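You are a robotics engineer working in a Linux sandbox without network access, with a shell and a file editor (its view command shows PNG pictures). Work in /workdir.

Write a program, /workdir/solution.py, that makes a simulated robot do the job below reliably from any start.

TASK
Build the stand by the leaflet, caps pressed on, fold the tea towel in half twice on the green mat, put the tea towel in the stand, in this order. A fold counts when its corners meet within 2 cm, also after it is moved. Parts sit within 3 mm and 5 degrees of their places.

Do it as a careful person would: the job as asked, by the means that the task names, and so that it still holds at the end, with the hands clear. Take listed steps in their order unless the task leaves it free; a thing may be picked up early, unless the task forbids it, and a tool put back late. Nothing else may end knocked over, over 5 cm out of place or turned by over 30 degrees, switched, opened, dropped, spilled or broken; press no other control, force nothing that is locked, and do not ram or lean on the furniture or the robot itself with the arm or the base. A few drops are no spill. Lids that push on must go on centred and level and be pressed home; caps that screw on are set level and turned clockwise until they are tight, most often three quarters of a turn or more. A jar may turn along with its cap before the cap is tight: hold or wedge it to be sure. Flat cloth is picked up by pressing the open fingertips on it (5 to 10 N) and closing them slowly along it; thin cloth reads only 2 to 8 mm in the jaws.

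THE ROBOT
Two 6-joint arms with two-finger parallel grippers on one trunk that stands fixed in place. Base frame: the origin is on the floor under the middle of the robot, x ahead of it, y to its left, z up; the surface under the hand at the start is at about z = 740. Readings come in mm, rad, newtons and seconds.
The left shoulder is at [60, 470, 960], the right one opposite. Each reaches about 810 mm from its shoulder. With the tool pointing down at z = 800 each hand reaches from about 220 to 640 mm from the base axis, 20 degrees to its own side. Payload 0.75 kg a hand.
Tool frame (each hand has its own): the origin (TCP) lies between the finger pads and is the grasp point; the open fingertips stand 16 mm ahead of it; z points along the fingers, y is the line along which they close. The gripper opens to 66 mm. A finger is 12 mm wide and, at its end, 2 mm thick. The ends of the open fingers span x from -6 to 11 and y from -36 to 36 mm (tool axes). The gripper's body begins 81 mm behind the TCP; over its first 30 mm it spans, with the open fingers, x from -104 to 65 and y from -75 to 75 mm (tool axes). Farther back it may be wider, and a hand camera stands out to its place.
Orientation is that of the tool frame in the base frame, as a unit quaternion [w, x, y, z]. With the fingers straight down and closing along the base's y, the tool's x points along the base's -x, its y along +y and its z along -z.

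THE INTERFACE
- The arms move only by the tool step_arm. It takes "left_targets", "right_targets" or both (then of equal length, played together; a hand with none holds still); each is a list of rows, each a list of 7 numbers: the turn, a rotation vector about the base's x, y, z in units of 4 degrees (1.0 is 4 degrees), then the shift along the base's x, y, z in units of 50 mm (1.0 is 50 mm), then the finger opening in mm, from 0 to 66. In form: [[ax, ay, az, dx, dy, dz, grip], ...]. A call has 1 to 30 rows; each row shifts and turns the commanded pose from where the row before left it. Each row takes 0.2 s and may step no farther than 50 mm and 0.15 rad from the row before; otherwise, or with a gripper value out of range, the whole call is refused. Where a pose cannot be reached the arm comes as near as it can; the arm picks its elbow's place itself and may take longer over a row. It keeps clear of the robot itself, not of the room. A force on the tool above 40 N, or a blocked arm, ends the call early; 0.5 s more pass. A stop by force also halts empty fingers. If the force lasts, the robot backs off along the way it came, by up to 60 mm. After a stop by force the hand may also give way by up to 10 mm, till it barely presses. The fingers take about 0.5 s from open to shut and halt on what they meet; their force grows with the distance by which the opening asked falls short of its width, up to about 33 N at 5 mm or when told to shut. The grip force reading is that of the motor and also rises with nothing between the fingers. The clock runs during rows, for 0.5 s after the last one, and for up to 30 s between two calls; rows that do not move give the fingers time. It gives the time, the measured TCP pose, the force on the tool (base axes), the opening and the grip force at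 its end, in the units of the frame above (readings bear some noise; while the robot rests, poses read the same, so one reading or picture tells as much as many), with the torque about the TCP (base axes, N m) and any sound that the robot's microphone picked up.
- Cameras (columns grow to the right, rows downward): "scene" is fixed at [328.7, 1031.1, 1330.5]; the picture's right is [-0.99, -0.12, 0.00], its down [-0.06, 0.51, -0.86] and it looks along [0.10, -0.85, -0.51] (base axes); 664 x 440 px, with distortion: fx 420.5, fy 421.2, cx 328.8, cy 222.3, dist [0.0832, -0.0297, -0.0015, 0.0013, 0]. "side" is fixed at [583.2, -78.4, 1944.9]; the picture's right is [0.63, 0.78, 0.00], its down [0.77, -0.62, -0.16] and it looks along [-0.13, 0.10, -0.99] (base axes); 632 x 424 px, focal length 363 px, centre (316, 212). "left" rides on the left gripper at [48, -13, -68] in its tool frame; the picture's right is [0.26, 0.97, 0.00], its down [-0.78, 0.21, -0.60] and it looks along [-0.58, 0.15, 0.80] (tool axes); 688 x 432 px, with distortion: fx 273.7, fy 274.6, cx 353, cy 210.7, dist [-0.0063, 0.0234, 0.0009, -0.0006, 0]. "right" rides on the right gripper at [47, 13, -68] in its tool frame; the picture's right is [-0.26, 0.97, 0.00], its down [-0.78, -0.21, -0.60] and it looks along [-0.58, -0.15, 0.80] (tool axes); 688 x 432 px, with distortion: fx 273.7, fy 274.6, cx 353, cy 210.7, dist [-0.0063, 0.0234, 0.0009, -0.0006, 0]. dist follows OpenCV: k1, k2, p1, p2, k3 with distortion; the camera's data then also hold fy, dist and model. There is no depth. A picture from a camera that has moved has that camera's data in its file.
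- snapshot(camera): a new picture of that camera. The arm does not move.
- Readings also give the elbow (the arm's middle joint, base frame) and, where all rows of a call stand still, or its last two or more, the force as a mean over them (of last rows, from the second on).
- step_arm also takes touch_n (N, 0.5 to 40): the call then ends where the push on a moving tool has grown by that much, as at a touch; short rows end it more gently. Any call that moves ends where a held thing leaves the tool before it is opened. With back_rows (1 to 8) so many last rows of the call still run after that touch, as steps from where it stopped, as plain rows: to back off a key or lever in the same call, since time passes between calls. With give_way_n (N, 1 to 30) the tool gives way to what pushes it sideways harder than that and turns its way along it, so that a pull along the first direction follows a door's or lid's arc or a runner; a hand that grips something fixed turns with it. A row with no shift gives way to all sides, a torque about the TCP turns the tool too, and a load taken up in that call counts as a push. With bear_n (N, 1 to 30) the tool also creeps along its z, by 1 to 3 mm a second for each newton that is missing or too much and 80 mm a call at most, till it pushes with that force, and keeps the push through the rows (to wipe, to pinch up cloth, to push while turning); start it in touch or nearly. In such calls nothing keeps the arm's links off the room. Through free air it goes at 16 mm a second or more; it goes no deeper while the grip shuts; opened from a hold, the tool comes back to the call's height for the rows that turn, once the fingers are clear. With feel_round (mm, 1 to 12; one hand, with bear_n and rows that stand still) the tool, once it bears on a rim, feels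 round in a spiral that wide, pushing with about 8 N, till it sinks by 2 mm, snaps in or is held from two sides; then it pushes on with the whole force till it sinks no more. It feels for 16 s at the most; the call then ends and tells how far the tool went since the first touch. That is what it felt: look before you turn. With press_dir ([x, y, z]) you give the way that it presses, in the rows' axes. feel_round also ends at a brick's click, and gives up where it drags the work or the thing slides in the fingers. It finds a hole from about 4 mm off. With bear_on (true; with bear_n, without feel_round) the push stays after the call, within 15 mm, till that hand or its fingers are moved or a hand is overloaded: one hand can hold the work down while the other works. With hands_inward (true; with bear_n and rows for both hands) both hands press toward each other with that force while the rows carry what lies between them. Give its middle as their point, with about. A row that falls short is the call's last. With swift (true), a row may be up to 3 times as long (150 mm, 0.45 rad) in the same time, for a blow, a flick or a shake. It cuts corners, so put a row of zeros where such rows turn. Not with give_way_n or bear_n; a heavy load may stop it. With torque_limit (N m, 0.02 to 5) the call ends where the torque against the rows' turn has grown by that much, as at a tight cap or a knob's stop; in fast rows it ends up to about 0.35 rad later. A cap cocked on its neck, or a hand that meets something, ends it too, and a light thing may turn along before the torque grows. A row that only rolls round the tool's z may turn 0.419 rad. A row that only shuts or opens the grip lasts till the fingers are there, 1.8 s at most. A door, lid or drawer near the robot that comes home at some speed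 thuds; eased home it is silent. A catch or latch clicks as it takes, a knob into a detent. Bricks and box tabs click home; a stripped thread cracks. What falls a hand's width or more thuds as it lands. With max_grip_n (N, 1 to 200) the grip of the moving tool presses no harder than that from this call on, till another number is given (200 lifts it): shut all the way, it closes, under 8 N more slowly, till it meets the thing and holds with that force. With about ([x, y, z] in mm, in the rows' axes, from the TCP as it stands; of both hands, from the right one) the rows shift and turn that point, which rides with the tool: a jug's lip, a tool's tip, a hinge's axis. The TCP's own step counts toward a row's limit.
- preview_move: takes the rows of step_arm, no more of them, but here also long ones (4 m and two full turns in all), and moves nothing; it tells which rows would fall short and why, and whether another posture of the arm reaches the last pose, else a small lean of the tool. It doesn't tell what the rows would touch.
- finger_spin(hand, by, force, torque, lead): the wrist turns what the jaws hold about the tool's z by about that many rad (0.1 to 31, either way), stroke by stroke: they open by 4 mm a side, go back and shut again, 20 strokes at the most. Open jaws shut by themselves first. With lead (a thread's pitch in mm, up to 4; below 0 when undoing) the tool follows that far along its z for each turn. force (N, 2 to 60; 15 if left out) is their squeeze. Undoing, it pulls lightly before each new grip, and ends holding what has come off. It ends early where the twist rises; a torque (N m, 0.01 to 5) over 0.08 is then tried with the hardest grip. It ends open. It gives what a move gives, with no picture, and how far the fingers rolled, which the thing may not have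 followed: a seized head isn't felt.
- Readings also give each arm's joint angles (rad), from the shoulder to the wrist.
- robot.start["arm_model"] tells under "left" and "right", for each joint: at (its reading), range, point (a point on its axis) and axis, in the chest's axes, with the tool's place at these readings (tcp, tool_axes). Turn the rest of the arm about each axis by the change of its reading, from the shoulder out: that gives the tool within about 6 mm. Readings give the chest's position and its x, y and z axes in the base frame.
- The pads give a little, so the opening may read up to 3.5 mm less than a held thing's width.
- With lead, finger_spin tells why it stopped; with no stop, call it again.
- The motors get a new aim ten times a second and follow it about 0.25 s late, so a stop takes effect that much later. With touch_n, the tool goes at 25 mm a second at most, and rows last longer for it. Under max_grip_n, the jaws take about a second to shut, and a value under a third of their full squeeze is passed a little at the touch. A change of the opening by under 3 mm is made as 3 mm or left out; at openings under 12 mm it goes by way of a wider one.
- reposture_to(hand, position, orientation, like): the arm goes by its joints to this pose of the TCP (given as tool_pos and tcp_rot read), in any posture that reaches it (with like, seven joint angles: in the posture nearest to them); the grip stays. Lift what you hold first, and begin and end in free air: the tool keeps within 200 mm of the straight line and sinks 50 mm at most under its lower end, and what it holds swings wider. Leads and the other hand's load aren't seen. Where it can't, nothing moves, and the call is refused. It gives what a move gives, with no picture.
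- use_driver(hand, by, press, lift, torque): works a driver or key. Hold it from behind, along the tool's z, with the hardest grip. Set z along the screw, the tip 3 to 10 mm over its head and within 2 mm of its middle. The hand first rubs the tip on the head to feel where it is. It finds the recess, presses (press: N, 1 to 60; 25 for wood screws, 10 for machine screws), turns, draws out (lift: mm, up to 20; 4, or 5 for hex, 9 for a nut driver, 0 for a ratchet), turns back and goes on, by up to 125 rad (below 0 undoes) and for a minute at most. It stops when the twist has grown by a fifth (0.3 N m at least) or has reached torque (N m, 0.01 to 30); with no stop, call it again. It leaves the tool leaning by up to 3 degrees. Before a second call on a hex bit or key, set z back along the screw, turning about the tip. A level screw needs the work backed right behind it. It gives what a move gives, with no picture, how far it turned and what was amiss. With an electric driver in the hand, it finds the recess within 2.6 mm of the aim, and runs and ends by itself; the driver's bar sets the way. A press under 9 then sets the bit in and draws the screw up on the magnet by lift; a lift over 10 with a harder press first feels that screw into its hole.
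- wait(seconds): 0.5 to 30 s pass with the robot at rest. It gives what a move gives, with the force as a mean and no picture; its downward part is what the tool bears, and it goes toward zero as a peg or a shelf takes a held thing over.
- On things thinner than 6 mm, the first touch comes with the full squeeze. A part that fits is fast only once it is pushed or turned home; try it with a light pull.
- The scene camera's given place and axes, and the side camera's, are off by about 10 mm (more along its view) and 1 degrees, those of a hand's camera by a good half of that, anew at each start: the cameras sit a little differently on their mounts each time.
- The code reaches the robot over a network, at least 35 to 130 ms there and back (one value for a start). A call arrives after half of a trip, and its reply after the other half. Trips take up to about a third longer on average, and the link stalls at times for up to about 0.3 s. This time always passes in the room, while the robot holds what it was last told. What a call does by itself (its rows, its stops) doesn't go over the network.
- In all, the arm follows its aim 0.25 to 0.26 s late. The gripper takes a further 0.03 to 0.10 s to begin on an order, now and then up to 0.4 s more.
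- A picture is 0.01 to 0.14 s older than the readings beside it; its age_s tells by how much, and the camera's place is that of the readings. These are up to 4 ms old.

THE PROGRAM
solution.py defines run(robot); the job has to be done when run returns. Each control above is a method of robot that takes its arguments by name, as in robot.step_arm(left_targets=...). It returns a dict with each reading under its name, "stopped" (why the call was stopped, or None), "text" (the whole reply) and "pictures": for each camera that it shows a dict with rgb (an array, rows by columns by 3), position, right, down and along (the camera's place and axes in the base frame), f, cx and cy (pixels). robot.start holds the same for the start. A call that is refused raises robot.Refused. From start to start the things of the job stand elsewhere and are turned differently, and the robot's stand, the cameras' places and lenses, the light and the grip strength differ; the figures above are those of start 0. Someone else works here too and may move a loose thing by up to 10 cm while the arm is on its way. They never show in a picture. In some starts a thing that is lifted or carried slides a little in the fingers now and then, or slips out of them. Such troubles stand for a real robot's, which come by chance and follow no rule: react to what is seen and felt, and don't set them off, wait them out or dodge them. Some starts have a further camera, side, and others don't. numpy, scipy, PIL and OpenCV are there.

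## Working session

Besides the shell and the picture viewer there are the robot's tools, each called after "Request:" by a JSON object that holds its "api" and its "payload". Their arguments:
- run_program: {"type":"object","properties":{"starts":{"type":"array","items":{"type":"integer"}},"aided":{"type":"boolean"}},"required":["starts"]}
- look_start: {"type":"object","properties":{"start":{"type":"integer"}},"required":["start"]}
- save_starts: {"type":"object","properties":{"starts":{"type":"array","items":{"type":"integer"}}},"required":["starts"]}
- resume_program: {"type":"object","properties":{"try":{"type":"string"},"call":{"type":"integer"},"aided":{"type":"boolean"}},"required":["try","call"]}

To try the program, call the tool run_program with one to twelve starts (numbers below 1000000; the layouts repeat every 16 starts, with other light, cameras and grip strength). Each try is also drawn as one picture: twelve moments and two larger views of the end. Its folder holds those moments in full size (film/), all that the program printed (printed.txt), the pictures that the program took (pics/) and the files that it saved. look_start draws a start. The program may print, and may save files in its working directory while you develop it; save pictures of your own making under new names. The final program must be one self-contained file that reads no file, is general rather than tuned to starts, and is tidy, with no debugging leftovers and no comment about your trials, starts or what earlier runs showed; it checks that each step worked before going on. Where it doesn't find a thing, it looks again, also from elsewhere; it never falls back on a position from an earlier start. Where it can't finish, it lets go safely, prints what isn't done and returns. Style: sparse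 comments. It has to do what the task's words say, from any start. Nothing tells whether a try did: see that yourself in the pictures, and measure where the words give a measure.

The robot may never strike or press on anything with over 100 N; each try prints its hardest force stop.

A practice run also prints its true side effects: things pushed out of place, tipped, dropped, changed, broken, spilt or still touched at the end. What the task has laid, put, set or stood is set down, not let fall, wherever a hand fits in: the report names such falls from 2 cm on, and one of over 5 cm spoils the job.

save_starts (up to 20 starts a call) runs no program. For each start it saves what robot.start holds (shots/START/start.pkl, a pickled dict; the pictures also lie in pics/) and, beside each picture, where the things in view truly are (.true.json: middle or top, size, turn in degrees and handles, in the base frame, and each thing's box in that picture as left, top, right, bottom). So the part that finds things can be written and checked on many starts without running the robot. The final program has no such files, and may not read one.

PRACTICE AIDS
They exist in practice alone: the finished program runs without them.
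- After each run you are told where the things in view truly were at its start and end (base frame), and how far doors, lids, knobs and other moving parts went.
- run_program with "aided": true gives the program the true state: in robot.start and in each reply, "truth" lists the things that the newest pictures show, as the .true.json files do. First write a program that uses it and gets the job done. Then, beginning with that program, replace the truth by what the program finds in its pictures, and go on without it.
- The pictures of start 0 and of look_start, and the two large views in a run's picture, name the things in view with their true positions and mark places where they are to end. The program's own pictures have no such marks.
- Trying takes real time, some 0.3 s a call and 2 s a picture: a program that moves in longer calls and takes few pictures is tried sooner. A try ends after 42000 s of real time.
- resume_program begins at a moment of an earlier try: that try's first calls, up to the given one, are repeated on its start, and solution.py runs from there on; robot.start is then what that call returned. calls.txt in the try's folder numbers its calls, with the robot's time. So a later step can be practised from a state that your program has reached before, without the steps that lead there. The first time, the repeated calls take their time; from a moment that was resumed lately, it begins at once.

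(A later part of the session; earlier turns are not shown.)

View /workdir/view/a.png

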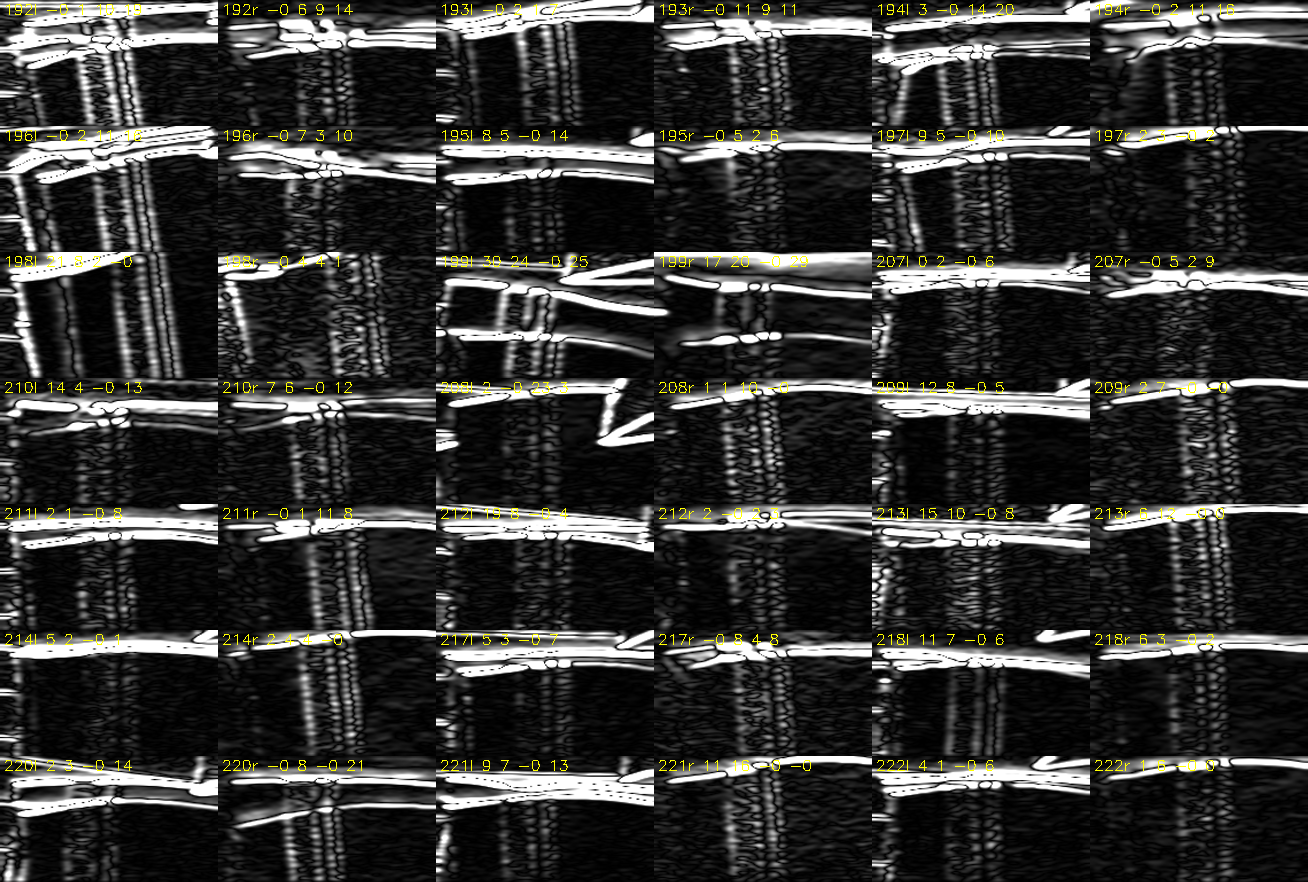

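```bash
cd /workdir && python3 - <<'E'
exec(open('dev/ed.py').read())
sub('src/e_find.py',
('''        return max(found, key=lambda pair: pair[1]) if found else (0, np.inf)
''','''        return max(found, key=lambda pair: pair[1]) if found else (0, np.inf)

    def ledge(self, corner, side):
        """The same along the x of a corner, where the top layer's edge is told by its shadow."""
        shot, across, found = self.shots[0], np.arange(-60, 25, 0.5), []
        spots = apply(corner, np.stack(np.broadcast_arrays(across, -side * np.arange(14.0, 64)[:, None], 3.0), -1))
        shade = cv2.GaussianBlur(np.log(lookup(shot.smooth[..., 2], shot.project(spots)) + 20), (0, 0), sigmaX=0.8, sigmaY=1.5)
        lengthwise, crosswise = np.abs(np.gradient(shade, 1.0, 0.5))
        colours = shot.colour_at(spots)
        edges = (crosswise > 0.035 + 0.7 * cv2.dilate(lengthwise, np.ones((3, 1)))) & (cv2.erode(colours, np.ones((7, 7))) != UNSEEN)
        for edge, cloth in zip(edges, np.isin(colours, (PALE, RED, WOOD))):
            if edge.any() and cloth.any():
                end = across[cloth][np.argmax(np.r_[np.diff(across[cloth]), 99] > 4)]
                found.append((end, end - across[edge.argmax()]))
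        return np.median(found or [(0, 0)], axis=0)
'''))
E
cd dev; cat > t108.py <<'E'
from lib import *
D=pickle.load(open('/tmp/cloth.pkl','rb'))
rows=[]
for o in D:
    if o['tag']=='open' and o['pose'] is not None:
        s=shot_of(o['rec']); T=o['pose']
        v=StandView([s],frame(),o['stand']) if T[2,3]>750 else ClothView([s],frame())
        end,short=v.ledge(T,1)
        c=o['truth'][[0,3] if o['two'] else [0,3,2,1]]; q=apply(inverse(T),c)[:,0]
        rows.append((q.max()-q[-1],short,end))
        if abs(rows[-1][0]-short)>6 or abs(end)>9: print(o['run'],o['rec'][1],o['rec'][3],o['two'],np.array(rows[-1]))
rows=np.array(rows)
for a,b in ((0,2),(2,5),(5,8),(8,12),(12,16),(16,25),(25,99)):
    m=(rows[:,0]>=a)&(rows[:,0]<b); print(a,b,m.sum(),np.percentile(rows[m,1],(0,10,50,90,100)))
A=Arm('right',start(0))
for p in ([314,-409,753],[332,-378,753],[290,-409,753]):
    for h in (90,110):
        print(p,h,[round(A.margin(tip_pose(np.array(p,float),rad(h),rad(k))),2) for k in (-10,0,10,20,35)],A.ik(tip_pose(np.array(p,float),rad(h))))
E
python3 t108.py; grep -E "^(PINCH|FAR|released|span|CORNER|PEEK [0-9]+ (edge|laid1|hang))" ../runs/139_start231/log.txt | cut -c1-150; python3 - <<'E'
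from lib import *
D=pickle.load(open('/tmp/cloth.pkl','rb'))
grid([shot_of(o['rec']).rgb for o in D if o['run']=='139_231' and o['tag']=='near1'])
E
```

```text
135_199 1109 left False [26.13  2.25 -8.5 ]
135_199 1243 right False [27.32  4.5  16.  ]
135_210 1201 right False [12.   3.  -0.5]
138_208 992 left False [ 3.3  1.  21. ]
138_220 956 right False [20.74  2.25  1.  ]
138_221 1135 left False [13.05  3.   -4.5 ]
138_221 1150 left False [12.97  5.25 -3.  ]
139_227 1129 right False [ 4.29 17.   18.  ]
139_227 1196 right False [ 0.    9.75 14.25]
139_228 980 right False [11.62  3.5  -1.5 ]
139_228 994 right False [11.93  1.5   1.  ]
139_228 1011 right False [11.97  2.   -1.  ]
139_229 1057 left False [10.06  2.5  -6.5 ]
139_229 1076 left False [ 8.97  1.   -4.5 ]
139_229 1165 right False [10.18  3.5   2.  ]
139_229 1182 right False [10.18  4.    4.  ]
139_231 929 left False [10.95  4.   -1.5 ]
139_231 1002 right False [23.43  1.5   3.  ]
139_231 1032 right False [22.13  2.25  5.  ]
139_233 914 left False [10.94  4.5  -1.  ]
0 2 92 [0.5  0.5  1.   1.5  9.75]
2 5 28 [ 0.5   1.    3.25  4.5  17.  ]
5 8 36 [1.5 1.5 4.5 7.5 8.5]
8 12 38 [ 1.    2.5   6.12  9.08 11.5 ]
12 16 18 [ 3.    4.58 10.   13.   13.5 ]
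16 25 12 [ 1.5   2.25 15.5  16.45 16.5 ]
25 99 7 [ 2.25  3.6  20.   28.05 31.5 ]
[314, -409, 753] 90 [np.float64(0.4), np.float64(0.31), np.float64(0.3), np.float64(0.38), np.float64(0.24)] [ 0.24  0.24  2.45  0.    0.46 -1.34]
[314, -409, 753] 110 [np.float64(0.33), np.float64(0.31), np.float64(0.38), np.float64(0.49), np.float64(0.23)] [ 0.24  0.24  2.45  0.    0.46 -1.68]
[332, -378, 753] 90 [np.float64(0.46), np.float64(0.36), np.float64(0.32), np.float64(0.38), np.float64(0.31)] [ 0.33  0.29  2.35  0.    0.51 -1.24]
[332, -378, 753] 110 [np.float64(0.39), np.float64(0.36), np.float64(0.4), np.float64(0.51), np.float64(0.3)] [ 0.33  0.29  2.35  0.    0.51 -1.59]
[290, -409, 753] 90 [np.float64(0.36), np.float64(0.27), np.float64(0.26), np.float64(0.35), np.float64(0.17)] [ 0.26  0.19  2.53  0.    0.42 -1.31]
[290, -409, 753] 110 [np.float64(0.3), np.float64(0.27), np.float64(0.33), np.float64(0.45), np.float64(0.18)] [ 0.26  0.19  2.53  0.    0.42 -1.66]
CORNER left [518.06 145.18 741.  ] 7.5 0.87
PINCH left 10.0 3.1 [-5.5  7.4  7.8] [6.02 4.2  6.07]
CORNER right [ 534.5 -251.5  741. ] 0.0 0.92
PINCH right 0.0 2.7 [-4.1 -4.9  8.1] [ 7.05 -8.57  6.63]
span 301.96 3.1 2.7
PEEK 824 hang [[542,136,765],[556,-257,765],[606,-224,1002],[608,88,994]] gaps [66,-48,229] [50,33,237]
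PEEK 829 edge [[433,139,741],[413,-258,741],[424,-215,784],[426,101,781]] gaps [-7,-38,40] [11,43,43]
FAR edge [ 378.5   136.57  410.5  -258.44] [np.True_, np.True_] lower [-54.5   -2.43  -2.5   -0.44]
PEEK 833 edge [[433,139,741],[413,-258,741],[411,-220,766],[389,97,764]] gaps [-44,-42,23] [-2,38,25]
FAR edge [ 378.5   136.57  411.01 -257.96] [np.True_, np.True_] lower [-54.5   -2.43  -1.99   0.04]
released [395.51 -57.62] 4.71 [-1.91 -7.34  3.27] [-2.46 11.25  3.84]
PEEK 838 laid1 [[429,136,741],[413,-260,741],[415,-253,743],[393,142,742]] gaps [-36,6,1] [2,7,2]
FAR [268.4    1.66   0.  ] 1.11 4.3
```

View /workdir/view/a.png

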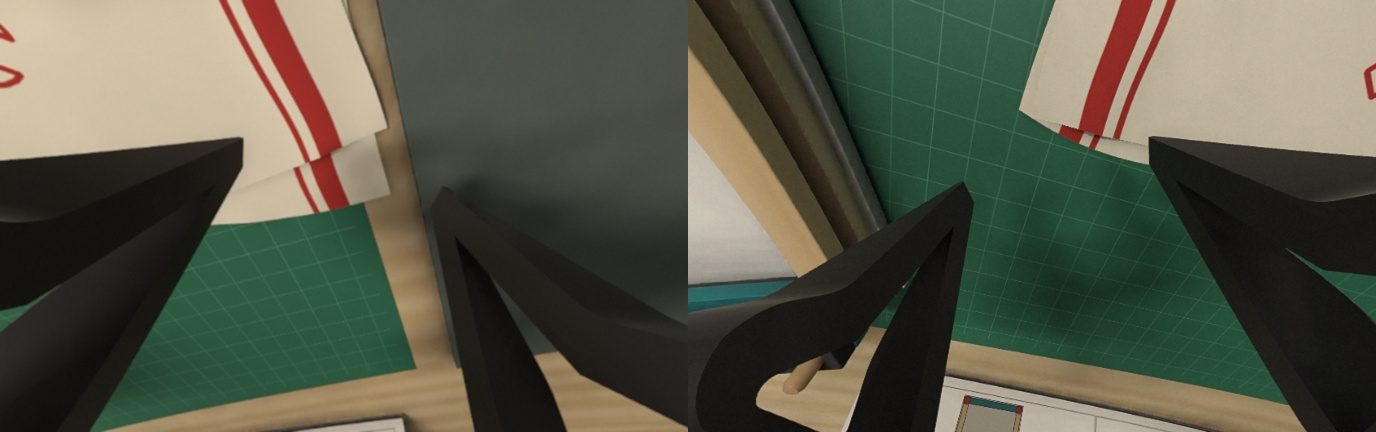

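```bash
cd /workdir/dev && cat > t109.py <<'E'
from lib import *
D=pickle.load(open('/tmp/cloth.pkl','rb'))
ims=[];lab=[]
for a in sys.argv[1:]:
    r,n=a.split(':'); o=[o for o in D if o['run']==r and o['rec'][1]==int(n)][0]
    s=shot_of(o['rec']); T=raised(o['pose'],3)
    v=StandView([s],frame(),o['stand']) if T[2,3]>750 else ClothView([s],frame())
    x,y=np.meshgrid(np.arange(25,-60,-0.5),np.arange(15,-90,-0.5),indexing='ij')
    P=s.project(apply(T,np.stack([x,y,0*x],-1)))
    g=cv2.GaussianBlur(np.log(lookup(s.smooth,P)[...,2]+20),(0,0),sigmaX=3,sigmaY=0.8)
    d=np.abs(np.gradient(g,axis=0))*2
    ims+=[lookup(s.rgb,P),np.clip(d*4000,0,255).astype(np.uint8),PAL[lookup(s.colours,P,cv2.INTER_NEAREST)]]; lab+=[a,'','']
grid(ims,cols=6,labels=lab)
E
python3 t109.py 135_199:1109 135_199:1243 135_210:1201 138_220:956 139_228:994 139_229:1076 139_231:1002 139_227:1129
```

```text
(no output)
```

View /workdir/view/a.png

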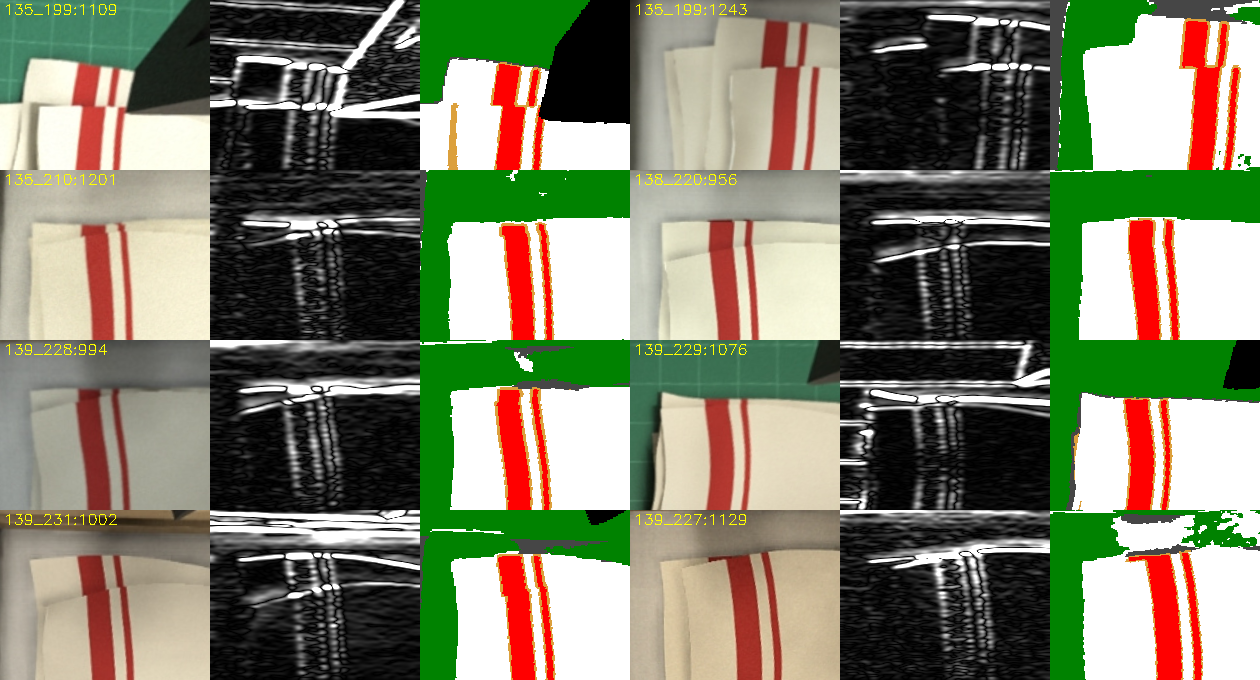

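```bash
cd /workdir && wc -l src/*.py && cat src/h_towel.py
```

```text
   116 src/a_geom.py
   314 src/b_arm.py
   222 src/c_shot.py
   129 src/d_fit.py
   425 src/e_find.py
   130 src/f_hand.py
   522 src/g_build.py
   469 src/h_towel.py
    44 src/i_run.py
  2371 total


# ---------------------------------------------------------------- the towel

P = dict(aside=12, ahead=18, roll=15, outside=6, taut=7, scoop2=64, hem2=52, reach=275, low=9, across2=8, roll2=0,  #dev
         lanes=((0, -100, 10), (-20, -85, 7), (20, -85, 7)), force2=10, twist=12, rub={2: 2.0, 4: 3.5}, stop=4, switch=28, ups=(6, 9, 11), aim2=11,  #dev
         lay=((120, 238, 35, 0), (65, 208, 30, 0), (0, 183, 22, 0), (-75, 158, 12, 0), (-141, 140, 5, 0)), release=(1, 3, 0),  #dev
         stops=((-15, 110, 90, 0), (-30, 20, 90, 0.18), (-30, -68, 85, 0.5), (18, -92, 66, 0.8), (62, -86, 48, 1), (78, -72, 36, 1)))  #dev
PINCH = 48.0
STAND_BOX = [list(itertools.product(np.linspace(-146, 146, 9), (-116, 116), (-12, 0)))]
BUILT_BOX = [list(itertools.product(np.linspace(-146, 146, 9), (-116, 116), (-12, WOOD_TOP)))]
HALF_WIDTH = 68.0


def over(arm, point, heading, pitch=0.0, roll=0.0):
    """The fingertips at point, the hand leaning as far as its reach asks for."""
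    point = np.asarray(point, float)
    pose = frame(point, spin(toward(heading) * roll)) @ tip_pose(np.zeros(3), heading, pitch)
    return leaned(arm, pose, point, 0.12)


def tips(arm):
    return apply(arm.pose, TIP * UP)


class Folder(Builder):
    """Folds the towel and lays it in the stand."""

    def cloth(self, shots):
        box = BUILT_BOX if self.built else STAND_BOX
        return ClothView([shot.without(box, self.stand) for shot in shots], self.mat)

    def look_over_mat(self):
        shots = []
        for arm in self.arms:
            spots = [np.array([x, self.mat[1, 3] + arm.side * 160, CLOTH]) for x in (310, 460, 600)]
            shots += [self.look(arm, spot, 0, 340, 12, 8, 'towel') for spot in spots]
            self.rest(arm)
        return self.cloth(shots)

    def lane(self):
        """The y at which the open towel lies on the mat, clear of the stand."""
        return max(self.mat[1, 3] + np.clip(-self.mat[1, 3], -15, 15), apply(self.stand, STAND_BOX[0])[:, 1].max() + 243)

    def square_towel(self, ahead):
        """Slides the open towel until it lies square, so far ahead of the mat's middle; returns its pose."""
        for attempt in range(3):
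            towel, share = self.look_over_mat().whole(TOWEL)
            home = frame([self.mat[0, 3] + ahead, self.lane(), CLOTH])
            say('TOWEL', towel[:3, 3], float(deg(bearing(towel[:, 0]))), float(share), 'home', home[:3, 3]); peek(self, 'towel')  #dev
            if share < 0.4:
                raise Trouble('the towel does not lie open')
            spots = {arm: np.array([np.clip((home - towel)[0, 3], -60, 45), arm.side * 145, 0]) for arm in self.arms}
            if attempt == 2 or max(norm(apply(home, spot) - apply(towel, spot)) for spot in spots.values()) < 16:
                return towel
            self.slide([towel, shifted(towel, max(22 - self.gap_to_base(towel), 0) * self.stand[:3, 1]), home], spots)

    def gap_to_base(self, towel):
        return apply(inverse(self.stand) @ towel, [[x, -TOWEL[1], 0] for x in (-TOWEL[0], TOWEL[0])])[:, 1].min() - 113

    def hold_down(self, arm, pose, force):
        self.travel(arm, raised(pose, 70), raised(pose, 21), height=CLOTH + 80)
        self.move(arm, pose, speed=30)
        self.move_together({arm: [pose] * 3}, speed=0, push={arm: -force * UP})

    def clear_base(self):
        """Parks the price board. A towel that reaches onto the base may cling to it, and is held down meanwhile."""
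        self.survey_stand()
        towel = self.free_towel()
        if self.gap_to_base(towel) < 5:
            spot = apply(towel, [10, 60, 0])
            self.hold_down(self.left, over(self.left, spot, self.left.natural_heading(spot), rad(10)), 12)
        self.park_board()
        peek(self, 'parked')  #dev
        self.move(self.left, raised(self.left.pose, 15), speed=60)
        self.free_hands()

    def free_towel(self):
        """Frees the far corners; returns the towel's pose."""
        for _ in range(3):
            view = self.look_over_mat()
            towel, _ = view.whole(TOWEL)
            peek(self, 'towel')  #dev
            if not any(self.free_corner(arm, view, towel) for arm in self.arms):
                return towel
        raise Trouble('a corner of the towel is caught')

    def free_corner(self, arm, view, towel):
        """Pulls the far corner on the arm's side out from under the leaflet or the tray; returns whether it had to."""
        corner = towel @ frame([TOWEL[0], arm.side * TOWEL[1], 0])
        beyond, beside = view.covered(corner, arm.side)
        say('   covered', arm.side, beyond, beside)  #dev
        if beside < 22:
            return False
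        if beyond > beside:
            self.pry(arm, corner @ frame([-30, -arm.side * 20, 0]))
        x, way = (-60, [-40, 0, 0]) if beyond > beside else (70, [0, -arm.side * 75, 0])
        self.slide([towel, towel, towel @ frame(way)], {hand: np.array([x, hand.side * 160, 0]) for hand in self.arms}, 6)
        return True

    def pry(self, arm, spot):
        """Spreads the fingers: one draws the cloth at spot back along its x, the other keeps what is beyond from following."""
        point, out, widths = spot[:3, 3], spot[:3, 0], np.linspace(12, OPEN, 15)
        upright = tip_pose(np.zeros(3), handy(arm, point, bearing(spot[:, 1])))
        pose = leaned(arm, frame(point, spin(-rad(12) * spot[:3, 1])) @ upright, point, 0.2)
        apart, push = pose[:3, 1] * np.sign(pose[:3, 1] @ out), {arm: -6 * UP}
        poses = [shifted(pose, width / 2 * apart - max(width - 34, 0) * out) for width in widths]
        self.travel(arm, shifted(poses[0], -100 * pose[:3, 2]), raised(poses[0], 14), opening=widths[0])
        self.settle(arm, within=2)
        self.move(arm, poses[0], speed=30)
        self.move_together({arm: poses[:1] * 2}, speed=0, push=push)
        say('PRY', tips(arm) - apply(arm.goal, TIP * UP), float(deg(np.arccos(-pose[2, 2])))); self.shoot(arm, 'pry')  #dev
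        self.move_together({arm: poses[1:]}, speed=0, grips={arm: OPEN}, push=push)
        say('PRY', tips(arm) - apply(arm.goal, TIP * UP)); self.shoot(arm, 'pry')  #dev
        self.move(arm, shifted(arm.pose, -20 * pose[:3, 2]), shifted(poses[-1], -100 * pose[:3, 2]), speed=80)
        self.rest(arm)

    def pinch_corner(self, arm, towel):
        """Pinches up the far corner on the arm's side; returns the hand's pitch and how far the corner is ahead of it."""
        guess = towel @ frame([TOWEL[0], arm.side * TOWEL[1], 0])
        for distance, reach in ((210, 40), (280, 70)):
            shot = self.look(arm, apply(guess, [-25, -arm.side * 25, 0]), 0, distance, 13, 12, 'corner')
            corner, share = self.cloth([shot]).corner(guess, arm.side, (50, 50), reach)
            say('CORNER', arm.name, corner[:3, 3], float(deg(bearing(corner[:, 0]))), float(share))  #dev
            if share > 0.6:
                break
        if share < 0.4:
            raise Trouble('a corner of the towel is not where it was')
        heading, inward = bearing(corner[:, 0]), -arm.side * corner[:3, 1]
        end = apply(corner, [-P['ahead'], 0, 0]) + (P['aside'] + PINCH) * inward
        pitch, ahead = least_pitch(arm, end - 8 * corner[:3, 0], heading), (corner[:3, 3] - end) @ towel[:3, 0]
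        end -= 10 * pitch * corner[:3, 0]
        start = end - (PINCH / 2 - 1) * inward
        self.travel(arm, tip_pose(start + 70 * UP, heading, pitch), tip_pose(start + 9 * UP, heading, pitch), opening=PINCH)
        self.settle(arm, within=2)
        self.move(arm, tip_pose(start - 6 * UP, heading, pitch), speed=30)
        self.move_together({arm: [tip_pose(end - 6 * UP, heading, pitch)]}, speed=12, pressing=True, grips={arm: 0})
        self.jaws(arm, 0, 2)
        say('PINCH', arm.name, float(deg(pitch)), arm.opening, arm.force, (arm.pose - arm.goal)[:3, 3])  #dev
        self.move(arm, tip_pose(end + 14 * UP, heading, pitch), speed=60)
        if arm.opening < 1:
            raise Trouble(f'the {arm.name} hand missed the towel')
        return pitch, ahead

    def fold_lengthwise(self):
        """Lifts the towel by its far corners, lays half of it toward the robot and the other half back over it."""
        towel = self.square_towel(-42)
        holds = {arm: self.pinch_corner(arm, towel) for arm in self.arms}
        span, length = norm((self.left.goal - self.right.goal)[:2, 3]), 2 * TOWEL[0] - P['ahead']
        edge = frame([np.clip(460, *self.mat[0, 3] + [-5, 25]), self.lane() - 10, CLOTH])

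        def both(*stops):
            """Each stop: where the held edge is, from where it is to end, its height and the added pitch and roll."""
            return {arm: [over(arm, apply(edge, [x - ahead, arm.side * span / 2, height]), bearing(edge[:, 0]),
                               min(pitch + rad(lean), rad(38)), arm.side * rad(roll)) for x, height, lean, roll in stops]
                    for arm, (pitch, ahead) in holds.items()}

        lift = both((135, length, 35, 0))
        self.move_together({arm: [shifted(arm.goal, [-40, 0, 120])] + lift[arm] for arm in self.arms}, speed=120)
        for _ in range(8):
            span += 8
            self.move_together(both((135, length, 35, 0)))
            reached = (tips(self.left) - tips(self.right))[1]
            if span - reached > 4:
                break
        span = reached
        say('span', span, self.left.opening, self.right.opening); peek(self, 'hang')  #dev
        self.move_together(both(*P['lay']), speed=80)
        edge = shifted(edge, [-8, 10, 0])
        stops = (-125, 105, 10, 0), (-90, 75, 25, 0), (-40, 44, 35, 0)
        corners, seen = apply(edge, [[-26, TOWEL[1], 0], [-26, -TOWEL[1], 0]]), [False, False]
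        for look in range(4):
            self.move_together(both(*stops), speed=80)
            for k, arm in enumerate(self.arms):
                corner, share = self.cloth([self.shoot(arm, 'edge')]).corner(frame(corners[k], edge[:3, :3]), arm.side, (16, 30), 14 if seen[k] else 45, 6)
                seen[k] |= share > 0.45
                corners[k] = corner[:3, 3] if share > 0.45 else corners[k] + (0 if seen[k] else 4 * look) * edge[:3, 0]
            c = peek(self, 'edge'); say('FAR edge', corners[:, :2].ravel(), seen, *([] if c is None else ['lower', (corners - c[[0, 1]])[:, :2].ravel()]))  #dev
            edge = frame(corners.mean(0), rz(bearing(corners[0] - corners[1]) - np.pi / 2))
            if look and all(seen):
                break
            stops = (-10, 28, 28, 0),
        self.strip = edge @ frame([-HALF_WIDTH, 0, 0])
        edge = edge @ frame(P['release'])
        self.move_together(both((0, 24, 5, P['roll']), (1, 8, 0, P['roll'] / 2)), speed=60)
        self.move_together(both((1, -2, 0, 0)), speed=30)
        span += 64
        self.move_together(both((1, -2, 0, 0)), speed=20, pressing=True, grips=dict.fromkeys(self.arms, PINCH))
        say('released', edge[:2, 3], float(deg(bearing(edge[:, 0]))), *[(arm.pose - arm.goal)[:3, 3] for arm in self.arms])  #dev
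        self.move_together({arm: [raised(arm.pose, 15), leaned(arm, raised(arm.goal, 130))] for arm in self.arms}, speed=80)
        peek(self, 'laid1')  #dev
        for arm in self.arms: self.look(arm, apply(edge, [-10, arm.side * 185, 0]), -0.3 * arm.side, 140, 14, 8, 'near1')  #dev
        self.free_hands()

    def slide(self, stops, spots, force=4.0):
        """Presses the fingertips on spots of the towel, {arm: spot}, and takes it, taut, through three level poses."""
        start, between, end = stops

        def poses(height, stretch, *places):
            return {arm: [over(arm, apply(place, spot + [0, arm.side * stretch, height]), 0) for place in places]
                    for arm, spot in spots.items()}

        for arm in spots:
            self.travel(arm, *poses(45, 0, start)[arm], *poses(14, 0, start)[arm], opening=0)
        self.move_together(poses(2, 0, start), speed=30)
        self.move_together(poses(2, P['taut'], start, *[blend(between, end, share) for share in np.linspace(0, 1, 5)]),
                           speed=50, push=dict.fromkeys(spots, -force * UP))
        say('   slide', *[tips(arm) - apply(end, spot) for arm, spot in spots.items()], float(norm(tips(self.left) - tips(self.right))))  #dev
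        for arm in spots:
            arm.goal = arm.pose
        self.move_together({arm: [raised(arm.pose, 15), leaned(arm, raised(arm.pose, 70))] for arm in spots}, speed=80)
        for arm in spots:
            arm.grip = OPEN
            self.rest(arm)

    def measure_end(self, arm, guess, half=HALF_WIDTH):
        """The end of the folded towel near guess, with x pointing out of it, and half its width."""
        for _ in range(2):
            spot = apply(guess, [-15, 0, 0])
            view = self.cloth([self.look(arm, spot, arm.natural_heading(spot), 280, 14, 12, 'end')])
            found = [view.corner(guess @ frame([0, side * half, 0]), side, (45, 45), 45, 18) for side in (1, -1)]
            (first, second), share = (corner[:3, 3] for corner, _ in found), min(share for _, share in found)
            say('END', arm.name, first, second, float(norm(first - second)), float(deg(bearing(first - second))) - 90, float(share)); peek(self, 'end')  #dev
            if share > 0.5 and abs(norm(first - second) / 2 - half) < 12:
                return frame((first + second) / 2, rz(bearing(first - second) - np.pi / 2)), norm(first - second) / 2
            guess = frame((first + second) / 2, guess[:3, :3])
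        raise Trouble('an end of the towel is not where it was')

    def scoop(self, arm, edge):
        """Gathers both layers at an edge, whose x points into the cloth; returns whether the jaws hold them.

        One finger pins them while the other pushes them up into a ridge; the jaws shut on that just off the mat.
        """
        opening, half_shut = P['scoop2'], P['switch']
        inward, pin = edge[:3, 0], apply(edge, [opening - P['outside'], 0, 0])
        heading = handy(arm, pin, bearing(edge[:, 1]))
        pitch, push = max(least_pitch(arm, spot, heading) for spot in (pin, edge[:3, 3])), {arm: -P['force2'] * UP}
        poses = [frame(pin, spin(np.cross(inward, UP) * rad(3.2 - 2.4 * width / opening))) @ tip_pose(-width / 2 * inward, heading, pitch)
                 for width in np.linspace(opening, half_shut, 14)]
        self.travel(arm, raised(poses[0], 50), raised(poses[0], 14), opening=opening)
        self.settle(arm, within=2)
        self.move(arm, poses[0], speed=30)
        self.move_together({arm: poses[:1] * 3}, speed=0, push=push)
        say('PRESSED', tips(arm) - apply(arm.goal, TIP * UP), 'tilt', float(deg(arm.pose[2, 1]) * np.sign(arm.pose[:3, 1] @ inward)))  #dev
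        self.move_together({arm: poses[1:]}, speed=0, grips={arm: half_shut}, push=push)
        for height in P['ups']:
            # The ridge's top can wedge at the upper end of the pads.
            self.move_together({arm: [tip_pose(pin - 9 * inward + height * UP, heading, pitch)] * 4}, speed=0, grips={arm: 18})
            self.move_together({arm: [shifted(arm.goal, step * inward) for step in np.linspace(1.5, 9, 6)]}, speed=0, grips={arm: 0})
            width = self.jaws(arm, 0, 2)
            say('SCOOP', float(height), np.r_[arm.opening, arm.force, tips(arm) - apply(arm.goal, TIP * UP)]); peek(self, 'scooped')  #dev
            if width < 6:
                break
        self.move(arm, raised(arm.goal, 10), speed=60)
        if 2.2 < arm.opening < 8:
            return True
        self.move_together({arm: [raised(pose, 8) for pose in poses[::-1]]}, speed=0, grips={arm: opening})
        return False

    def fold_across(self):
        """The right hand lays the right end on the left one, which the left hand watches."""
        arm, hem = self.right, P['hem2']
        near, half = self.measure_end(arm, self.strip @ frame([0, -TOWEL[1], 0], rz(-np.pi / 2)))
        near = near @ HALF_TURN
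        if not any(self.scoop(arm, near @ frame([deeper, -P['across2'], 0])) for deeper in (0, 5, 10)):
            raise Trouble('the right hand missed the towel')
        far = near @ frame([P['reach'], 0, 0])

        def path(*stops):
            """Each stop: where the held end is from the far one, its height and the hand's roll."""
            return [over(arm, apply(far, [x - hem, -P['aim2'], height]), bearing(far[:, 0]) - np.pi / 2, 0, rad(roll))
                    for x, height, roll in stops]

        self.move(arm, *path((-225, 60, 0), (-265, 110, 0), (-235, 120, 0), (-180, 140, 0), (-130, 120, 10)), speed=80)
        far, half = self.measure_end(self.left, far)
        with contextlib.suppress(Trouble):
            end, short = self.measure_layers(self.left, far @ frame([0, -half, 0], rz(-np.pi / 2)))
            if short > 3:
                self.jog(self.left, end, short + 3, P['rub'][2])
                self.measure_layers(self.left, end @ frame([18, 0, 0]))  #dev
                far, half = self.measure_end(self.left, far)
        say('FAR', apply(inverse(near), far[:3, 3]), float(deg(bearing(far[:, 0]) - bearing(near[:, 0]))), arm.opening)  #dev
        watch(self, self.left, apply(far, [-25, -10, 15]), bearing(-far[:, 0]) + 0.2, 250, 45)  #dev
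        roll, low = P['roll2'], P['low']
        self.move(arm, *path((-60, 80, 0), (-25, 45, roll), (-6, 24, roll), (0, 14, roll)), speed=60)
        self.settle(arm, within=2, tries=3)
        peek(self, 'low')  #dev
        self.move(arm, *path((0, low, roll)), speed=30)
        rise = OPEN / 2 * abs(arm.goal[2, 1])
        self.move_together({arm: [raised(arm.goal, rise)]}, speed=4, grips={arm: OPEN})
        self.jaws(arm, OPEN, 2)
        peek(self, 'opened')  #dev
        self.move(arm, shifted(arm.pose, -15 * arm.pose[:3, 2]), leaned(arm, shifted(arm.goal, -70 * arm.goal[:3, 2])), speed=60)
        peek(self, 'left')  #dev
        self.folded = far @ frame([-FOLDED[1], 0, 0], rz(-np.pi / 2))

    def smooth(self):
        """The right hand holds the fold down while the left one strokes the hem flat."""
        far = self.folded @ frame([0, FOLDED[1], 0], ACROSS)
        heading = bearing(far[:, 0])
        self.watcher = None  #dev
        pin = over(self.right, apply(far, [-162, 0, 5.7]), heading - np.pi / 2, 0, rad(30))
        self.right.grip = 8
        self.hold_down(self.right, pin, 8)
        for y, start, height in P['lanes']:
            poses = [tip_pose(apply(far, [x, y, z]), heading + np.pi, rad(35))
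                     for x, z in ((-20, 60), (start, 55), (start, height + 4), (start + 15, height), (-8, height), (-8, 55))]
            self.move(self.left, *poses[:3])
            self.settle(self.left, within=2, tries=3)
            self.move(self.left, *poses[3:5], speed=40)
            say('STROKE', tips(self.left) - apply(self.left.goal, TIP * UP), tips(self.right) - apply(self.right.goal, TIP * UP))  #dev
            self.move(self.left, poses[5])
            peek(self, 'combed')  #dev
        self.move(self.left, shifted(self.left.goal, [0, 80, 60]))
        self.move(self.right, raised(self.right.pose, 15), raised(pin, 66), speed=60)
        watch(self, self.left, apply(far, [-25, -10, 15]), bearing(-far[:, 0]) + 0.2, 250, 45); peek(self, 'done'); self.watcher = None  #dev
        self.rest(self.right)

    def match_corners(self):
        self.even_out(self.left)
        watch(self, self.left, apply(self.folded, [40, 85, 5]), -np.pi / 2 + 0.2, 180, 50); peek(self, 'jogged'); self.watcher = None  #dev
        self.rest(self.left)

    def measure_layers(self, arm, corner):
        """Where the layers end, next to their open corner, and how far the top one stops short of that."""
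        shots = [self.look(arm, apply(corner, [-15, -10, 0]), bearing(corner[:, 0]), 190, 16, 4, 'open')]
        view = StandView(shots, self.mat, self.stand) if corner[2, 3] > BASE else self.cloth(shots)
        found, share = view.corner(corner, 1, (50, 30), 40)
        corner = frame(found[:3, 3], corner[:3, :3])
        end, short = view.shortfall(corner)
        say('OPEN', arm.name, corner[:2, 3], float(deg(bearing(corner[:, 0]))), float(share), end, 'short', float(short)); peek(self, 'jog')  #dev
        if share < 0.35 or short > 45:
            raise Trouble('the layers of the towel do not lie on each other')
        return corner @ frame([-18, end, 0]), short

    def even_out(self, arm):
        """Brings the folded towel's top layer up to the end of those under it."""
        corner = self.folded @ frame([*FOLDED, 0])
        for attempt in range(4):
            end, short = self.measure_layers(arm, corner)
            cramped = end[2, 3] > BASE and apply(inverse(self.stand), end[:3, 3])[0] < -99
            if short < 4 + 2 * attempt or cramped:
                break
            self.jog(arm, end, short + 3, P['rub'][4])
            corner = end @ frame([18, 0, 0])

    def drag(self, arm, poses, force, speed, **options):
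        """Slides the pressing hand along poses, and then on by as much as friction has held it back."""
        push = {arm: -force * UP}
        self.move_together({arm: poses}, speed, push=push, **options)
        for _ in range(2):
            short = at_height((poses[-1] - arm.pose)[:3, 3], 0)
            say('   drag', short)  #dev
            if 3 < norm(short) < 25:
                self.move_together({arm: [shifted(arm.goal, 0.8 * short)]}, 30, push=push, **options)

    def jog(self, arm, end, travel, thickness):
        """One finger stands beyond the end, along its y, as a stop, and the other rubs the top layer toward it."""
        stop, heading = apply(end, [0, P['stop'], -1]), bearing(end[:, 0])
        widths = np.linspace(10 + travel, 10, 9)
        for pitch in rad(np.arange(0, 36, 2.5)):
            poses = [frame(stop, spin(-end[:3, 0] * thickness / (width + 2))) @ tip_pose(-width / 2 * end[:3, 1], heading, pitch)
                     for width in widths]
            if arm.margin(poses[0]) > 0.08:
                break
        self.travel(arm, raised(poses[0], 60), raised(poses[0], 20), opening=widths[0])
        self.settle(arm, within=1.5)
        self.move(arm, poses[0], speed=30)
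        self.move_together({arm: poses[:1] * 3}, speed=0, push={arm: -8 * UP})
        self.drag(arm, poses[1:] + poses[-1:], 8, 0, grips={arm: widths[-1]})
        say('JOG', tips(arm) - apply(poses[-1], TIP * UP), float(deg(pitch)), arm.opening); self.shoot(arm, 'jog')  #dev
        arm.goal = arm.pose
        self.move_together({arm: [raised(arm.pose, 15), raised(arm.pose, 60)]}, speed=40, grips={arm: 30})

    def find_folded(self):
        """Brings the folded towel's pose up to date: x points to its open side and y to its open end."""
        shots = [self.look(self.right, self.folded[:3, 3] + [x, 0, 0], 0.3, 340, 12, 8, 'folded') for x in (-70, 70)]
        pose, share = self.cloth(shots).whole(FOLDED, bearing(self.folded[:, 0]))
        say('FOLDED', pose[:3, 3], float(deg(bearing(pose[:, 0]))), float(share), 'moved', (inverse(self.folded) @ pose)[:2, 3])  #dev
        if share < 0.4:
            raise Trouble('the folded towel was not found')
        self.folded = pose

    def steer(self, arm, spot, end):
        """Presses the open fingertips on a spot of the folded towel and takes it to another level pose."""
        start = self.folded
        turn = wrap(bearing(end[:, 0]) - bearing(start[:, 0]))
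        heading = arm.natural_heading(apply(start, spot)) - 0.2
        stops = [(apply(blend(start, end, share), spot), heading + 1.12 * share * turn) for share in np.linspace(0, 1, 5)]
        pitch = max(rad(10), *(least_pitch(arm, *stop) for stop in stops))
        poses = [tip_pose(*stop, pitch) for stop in stops]
        self.travel(arm, raised(poses[0], 70), raised(poses[0], 16), opening=OPEN)
        self.move(arm, poses[0], speed=30)
        self.move_together({arm: poses[:1] * 2}, speed=0, push={arm: -P['twist'] * UP})
        self.folded = end
        self.drag(arm, poses[1:], P['twist'], 60)
        arm.goal = arm.pose
        self.move(arm, raised(arm.pose, 15), leaned(arm, raised(arm.pose, 120)), speed=80)

    def take_closed_corner(self, arm, bite):
        """Sweeps the corner where both folds meet together from its two sides, and lifts it if the jaws hold it."""
        corner = self.folded @ frame([*-FOLDED, 0]) @ HALF_TURN
        shot = self.look(arm, apply(corner, [-25, -25, 0]), bearing(corner[:, 0]) + 0.8, 230, 13, 12, 'closed')
        corner, share = self.cloth([shot]).corner(corner, 1, (90, 70), 40, 18)
        say('CLOSED', corner[:3, 3], float(deg(bearing(-corner[:, 0]))), float(share), 'moved', apply(inverse(self.folded), corner[:3, 3])[:2] + FOLDED)  #dev
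        if share < 0.35:
            raise Trouble('the closed corner of the towel is not where it was')
        corner = corner @ frame(axes=rz(np.pi / 4))
        pose, push = tip_pose(apply(corner, [-bite, 0, 0]), bearing(corner[:, 0])), {arm: -8 * UP}
        self.travel(arm, raised(pose, 50), raised(pose, 18), opening=OPEN)
        self.settle(arm, within=1.5)
        self.move(arm, raised(pose, 2), speed=30)
        self.move_together({arm: [pose] * 3}, speed=0, push=push)
        self.move_together({arm: [pose] * 27}, speed=0, grips={arm: 0}, push=push)
        self.jaws(arm, 0, 2)
        say('SCOOP3', np.r_[arm.opening, arm.force, tips(arm) - apply(arm.goal, TIP * UP)]); peek(self, 'stow')  #dev
        self.move(arm, raised(pose, 15), speed=60)
        if arm.opening < 1:
            self.let_go(arm, OPEN)
            return False
        self.move(arm, shifted(pose, 11 * corner[:3, 0] + 80 * UP), speed=60)
        return True

    def stow(self):
        """Draws the towel by its closed corner over the left wall and round into the far right corner of the stand."""
        self.measure_stand()
        arm, ahead = self.right, bearing(self.stand[:, 0])
        way = np.pi / 2 + 0.7 * max(ahead, 0)
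        self.find_folded()
        self.steer(arm, [-20, -35, 4], frame(at_height(apply(self.stand, [-5, DOWEL_Y, 0]) + 190 * toward(way), CLOTH), rz(way - rad(55))))
        peek(self, 'steered')  #dev
        if not any(self.take_closed_corner(arm, bite) for bite in (21, 25, 18, 29)):
            raise Trouble('the right hand missed the towel')
        first = heading_of(arm.goal)
        turn = wrap(ahead - np.pi / 4 - first)
        watch(self, self.left, apply(self.stand, [-10, 130, 20]), -1.2, 400, 45)  #dev
        self.move(arm, *[tip_pose(apply(self.stand, stop), first + share * turn, rad(5)) for *stop, share in P['stops']], speed=60)
        peek(self, 'stow')  #dev
        self.move_together({arm: [raised(arm.goal, 1)] * 8}, speed=0, grips={arm: 50})
        self.move(arm, raised(arm.goal, 110), speed=80)
        peek(self, 'stowed'); self.watcher = None; self.rest(self.left)  #dev

    def find_stowed(self):
        """Brings the pose of the towel in the stand up to date; returns its corners there, the open one first."""
        ahead = bearing(self.stand[:, 0])
        shots = [self.look(self.right, self.stand[:3, 3], ahead + turn, 330, 16, 8, 'stowed') for turn in (1.3, -0.2)]
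        self.folded, share = StandView(shots, self.mat, self.stand).whole(FOLDED, ahead + np.pi / 2)
        corners = apply(inverse(self.stand) @ self.folded, [[*FOLDED * signs, 0] for signs in itertools.product((1, -1), repeat=2)])
        say('INSIDE', (inverse(self.stand) @ self.folded)[:2, 3], float(deg(bearing(self.folded[:, 0]))), float(deg(bearing((inverse(self.stand) @ self.folded)[:, 0]))), float(share), corners[:, :2].ravel().round()); peek(self, 'tidy')  #dev
        if share < 0.3:
            raise Trouble('the towel does not lie in the stand')
        return corners[:, :2]

    def tidy(self):
        """Slides the towel clear of the walls, with room for the fingers at its open end."""
        for attempt in range(4):
            corners = self.find_stowed()
            if (np.abs(corners - [17, 0]) < np.array([110, 87]) + 6 * attempt).all():
                return
            spot = np.clip(apply(inverse(self.stand) @ self.folded, [-15, -25, 4]), [-40, -28, 0], [40, 28, 9])
            self.steer(self.right, apply(inverse(self.folded) @ self.stand, spot), self.stand @ frame([14, -2, 1], rz(rad(90))))
        raise Trouble('the towel does not lie clear of the walls')

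    def match_again(self):
        """The drag has shifted the layers."""
        self.find_stowed()
        self.even_out(self.right)
        peek(self, 'rejogged'); self.find_stowed()  #dev
        self.rest(self.right)
```

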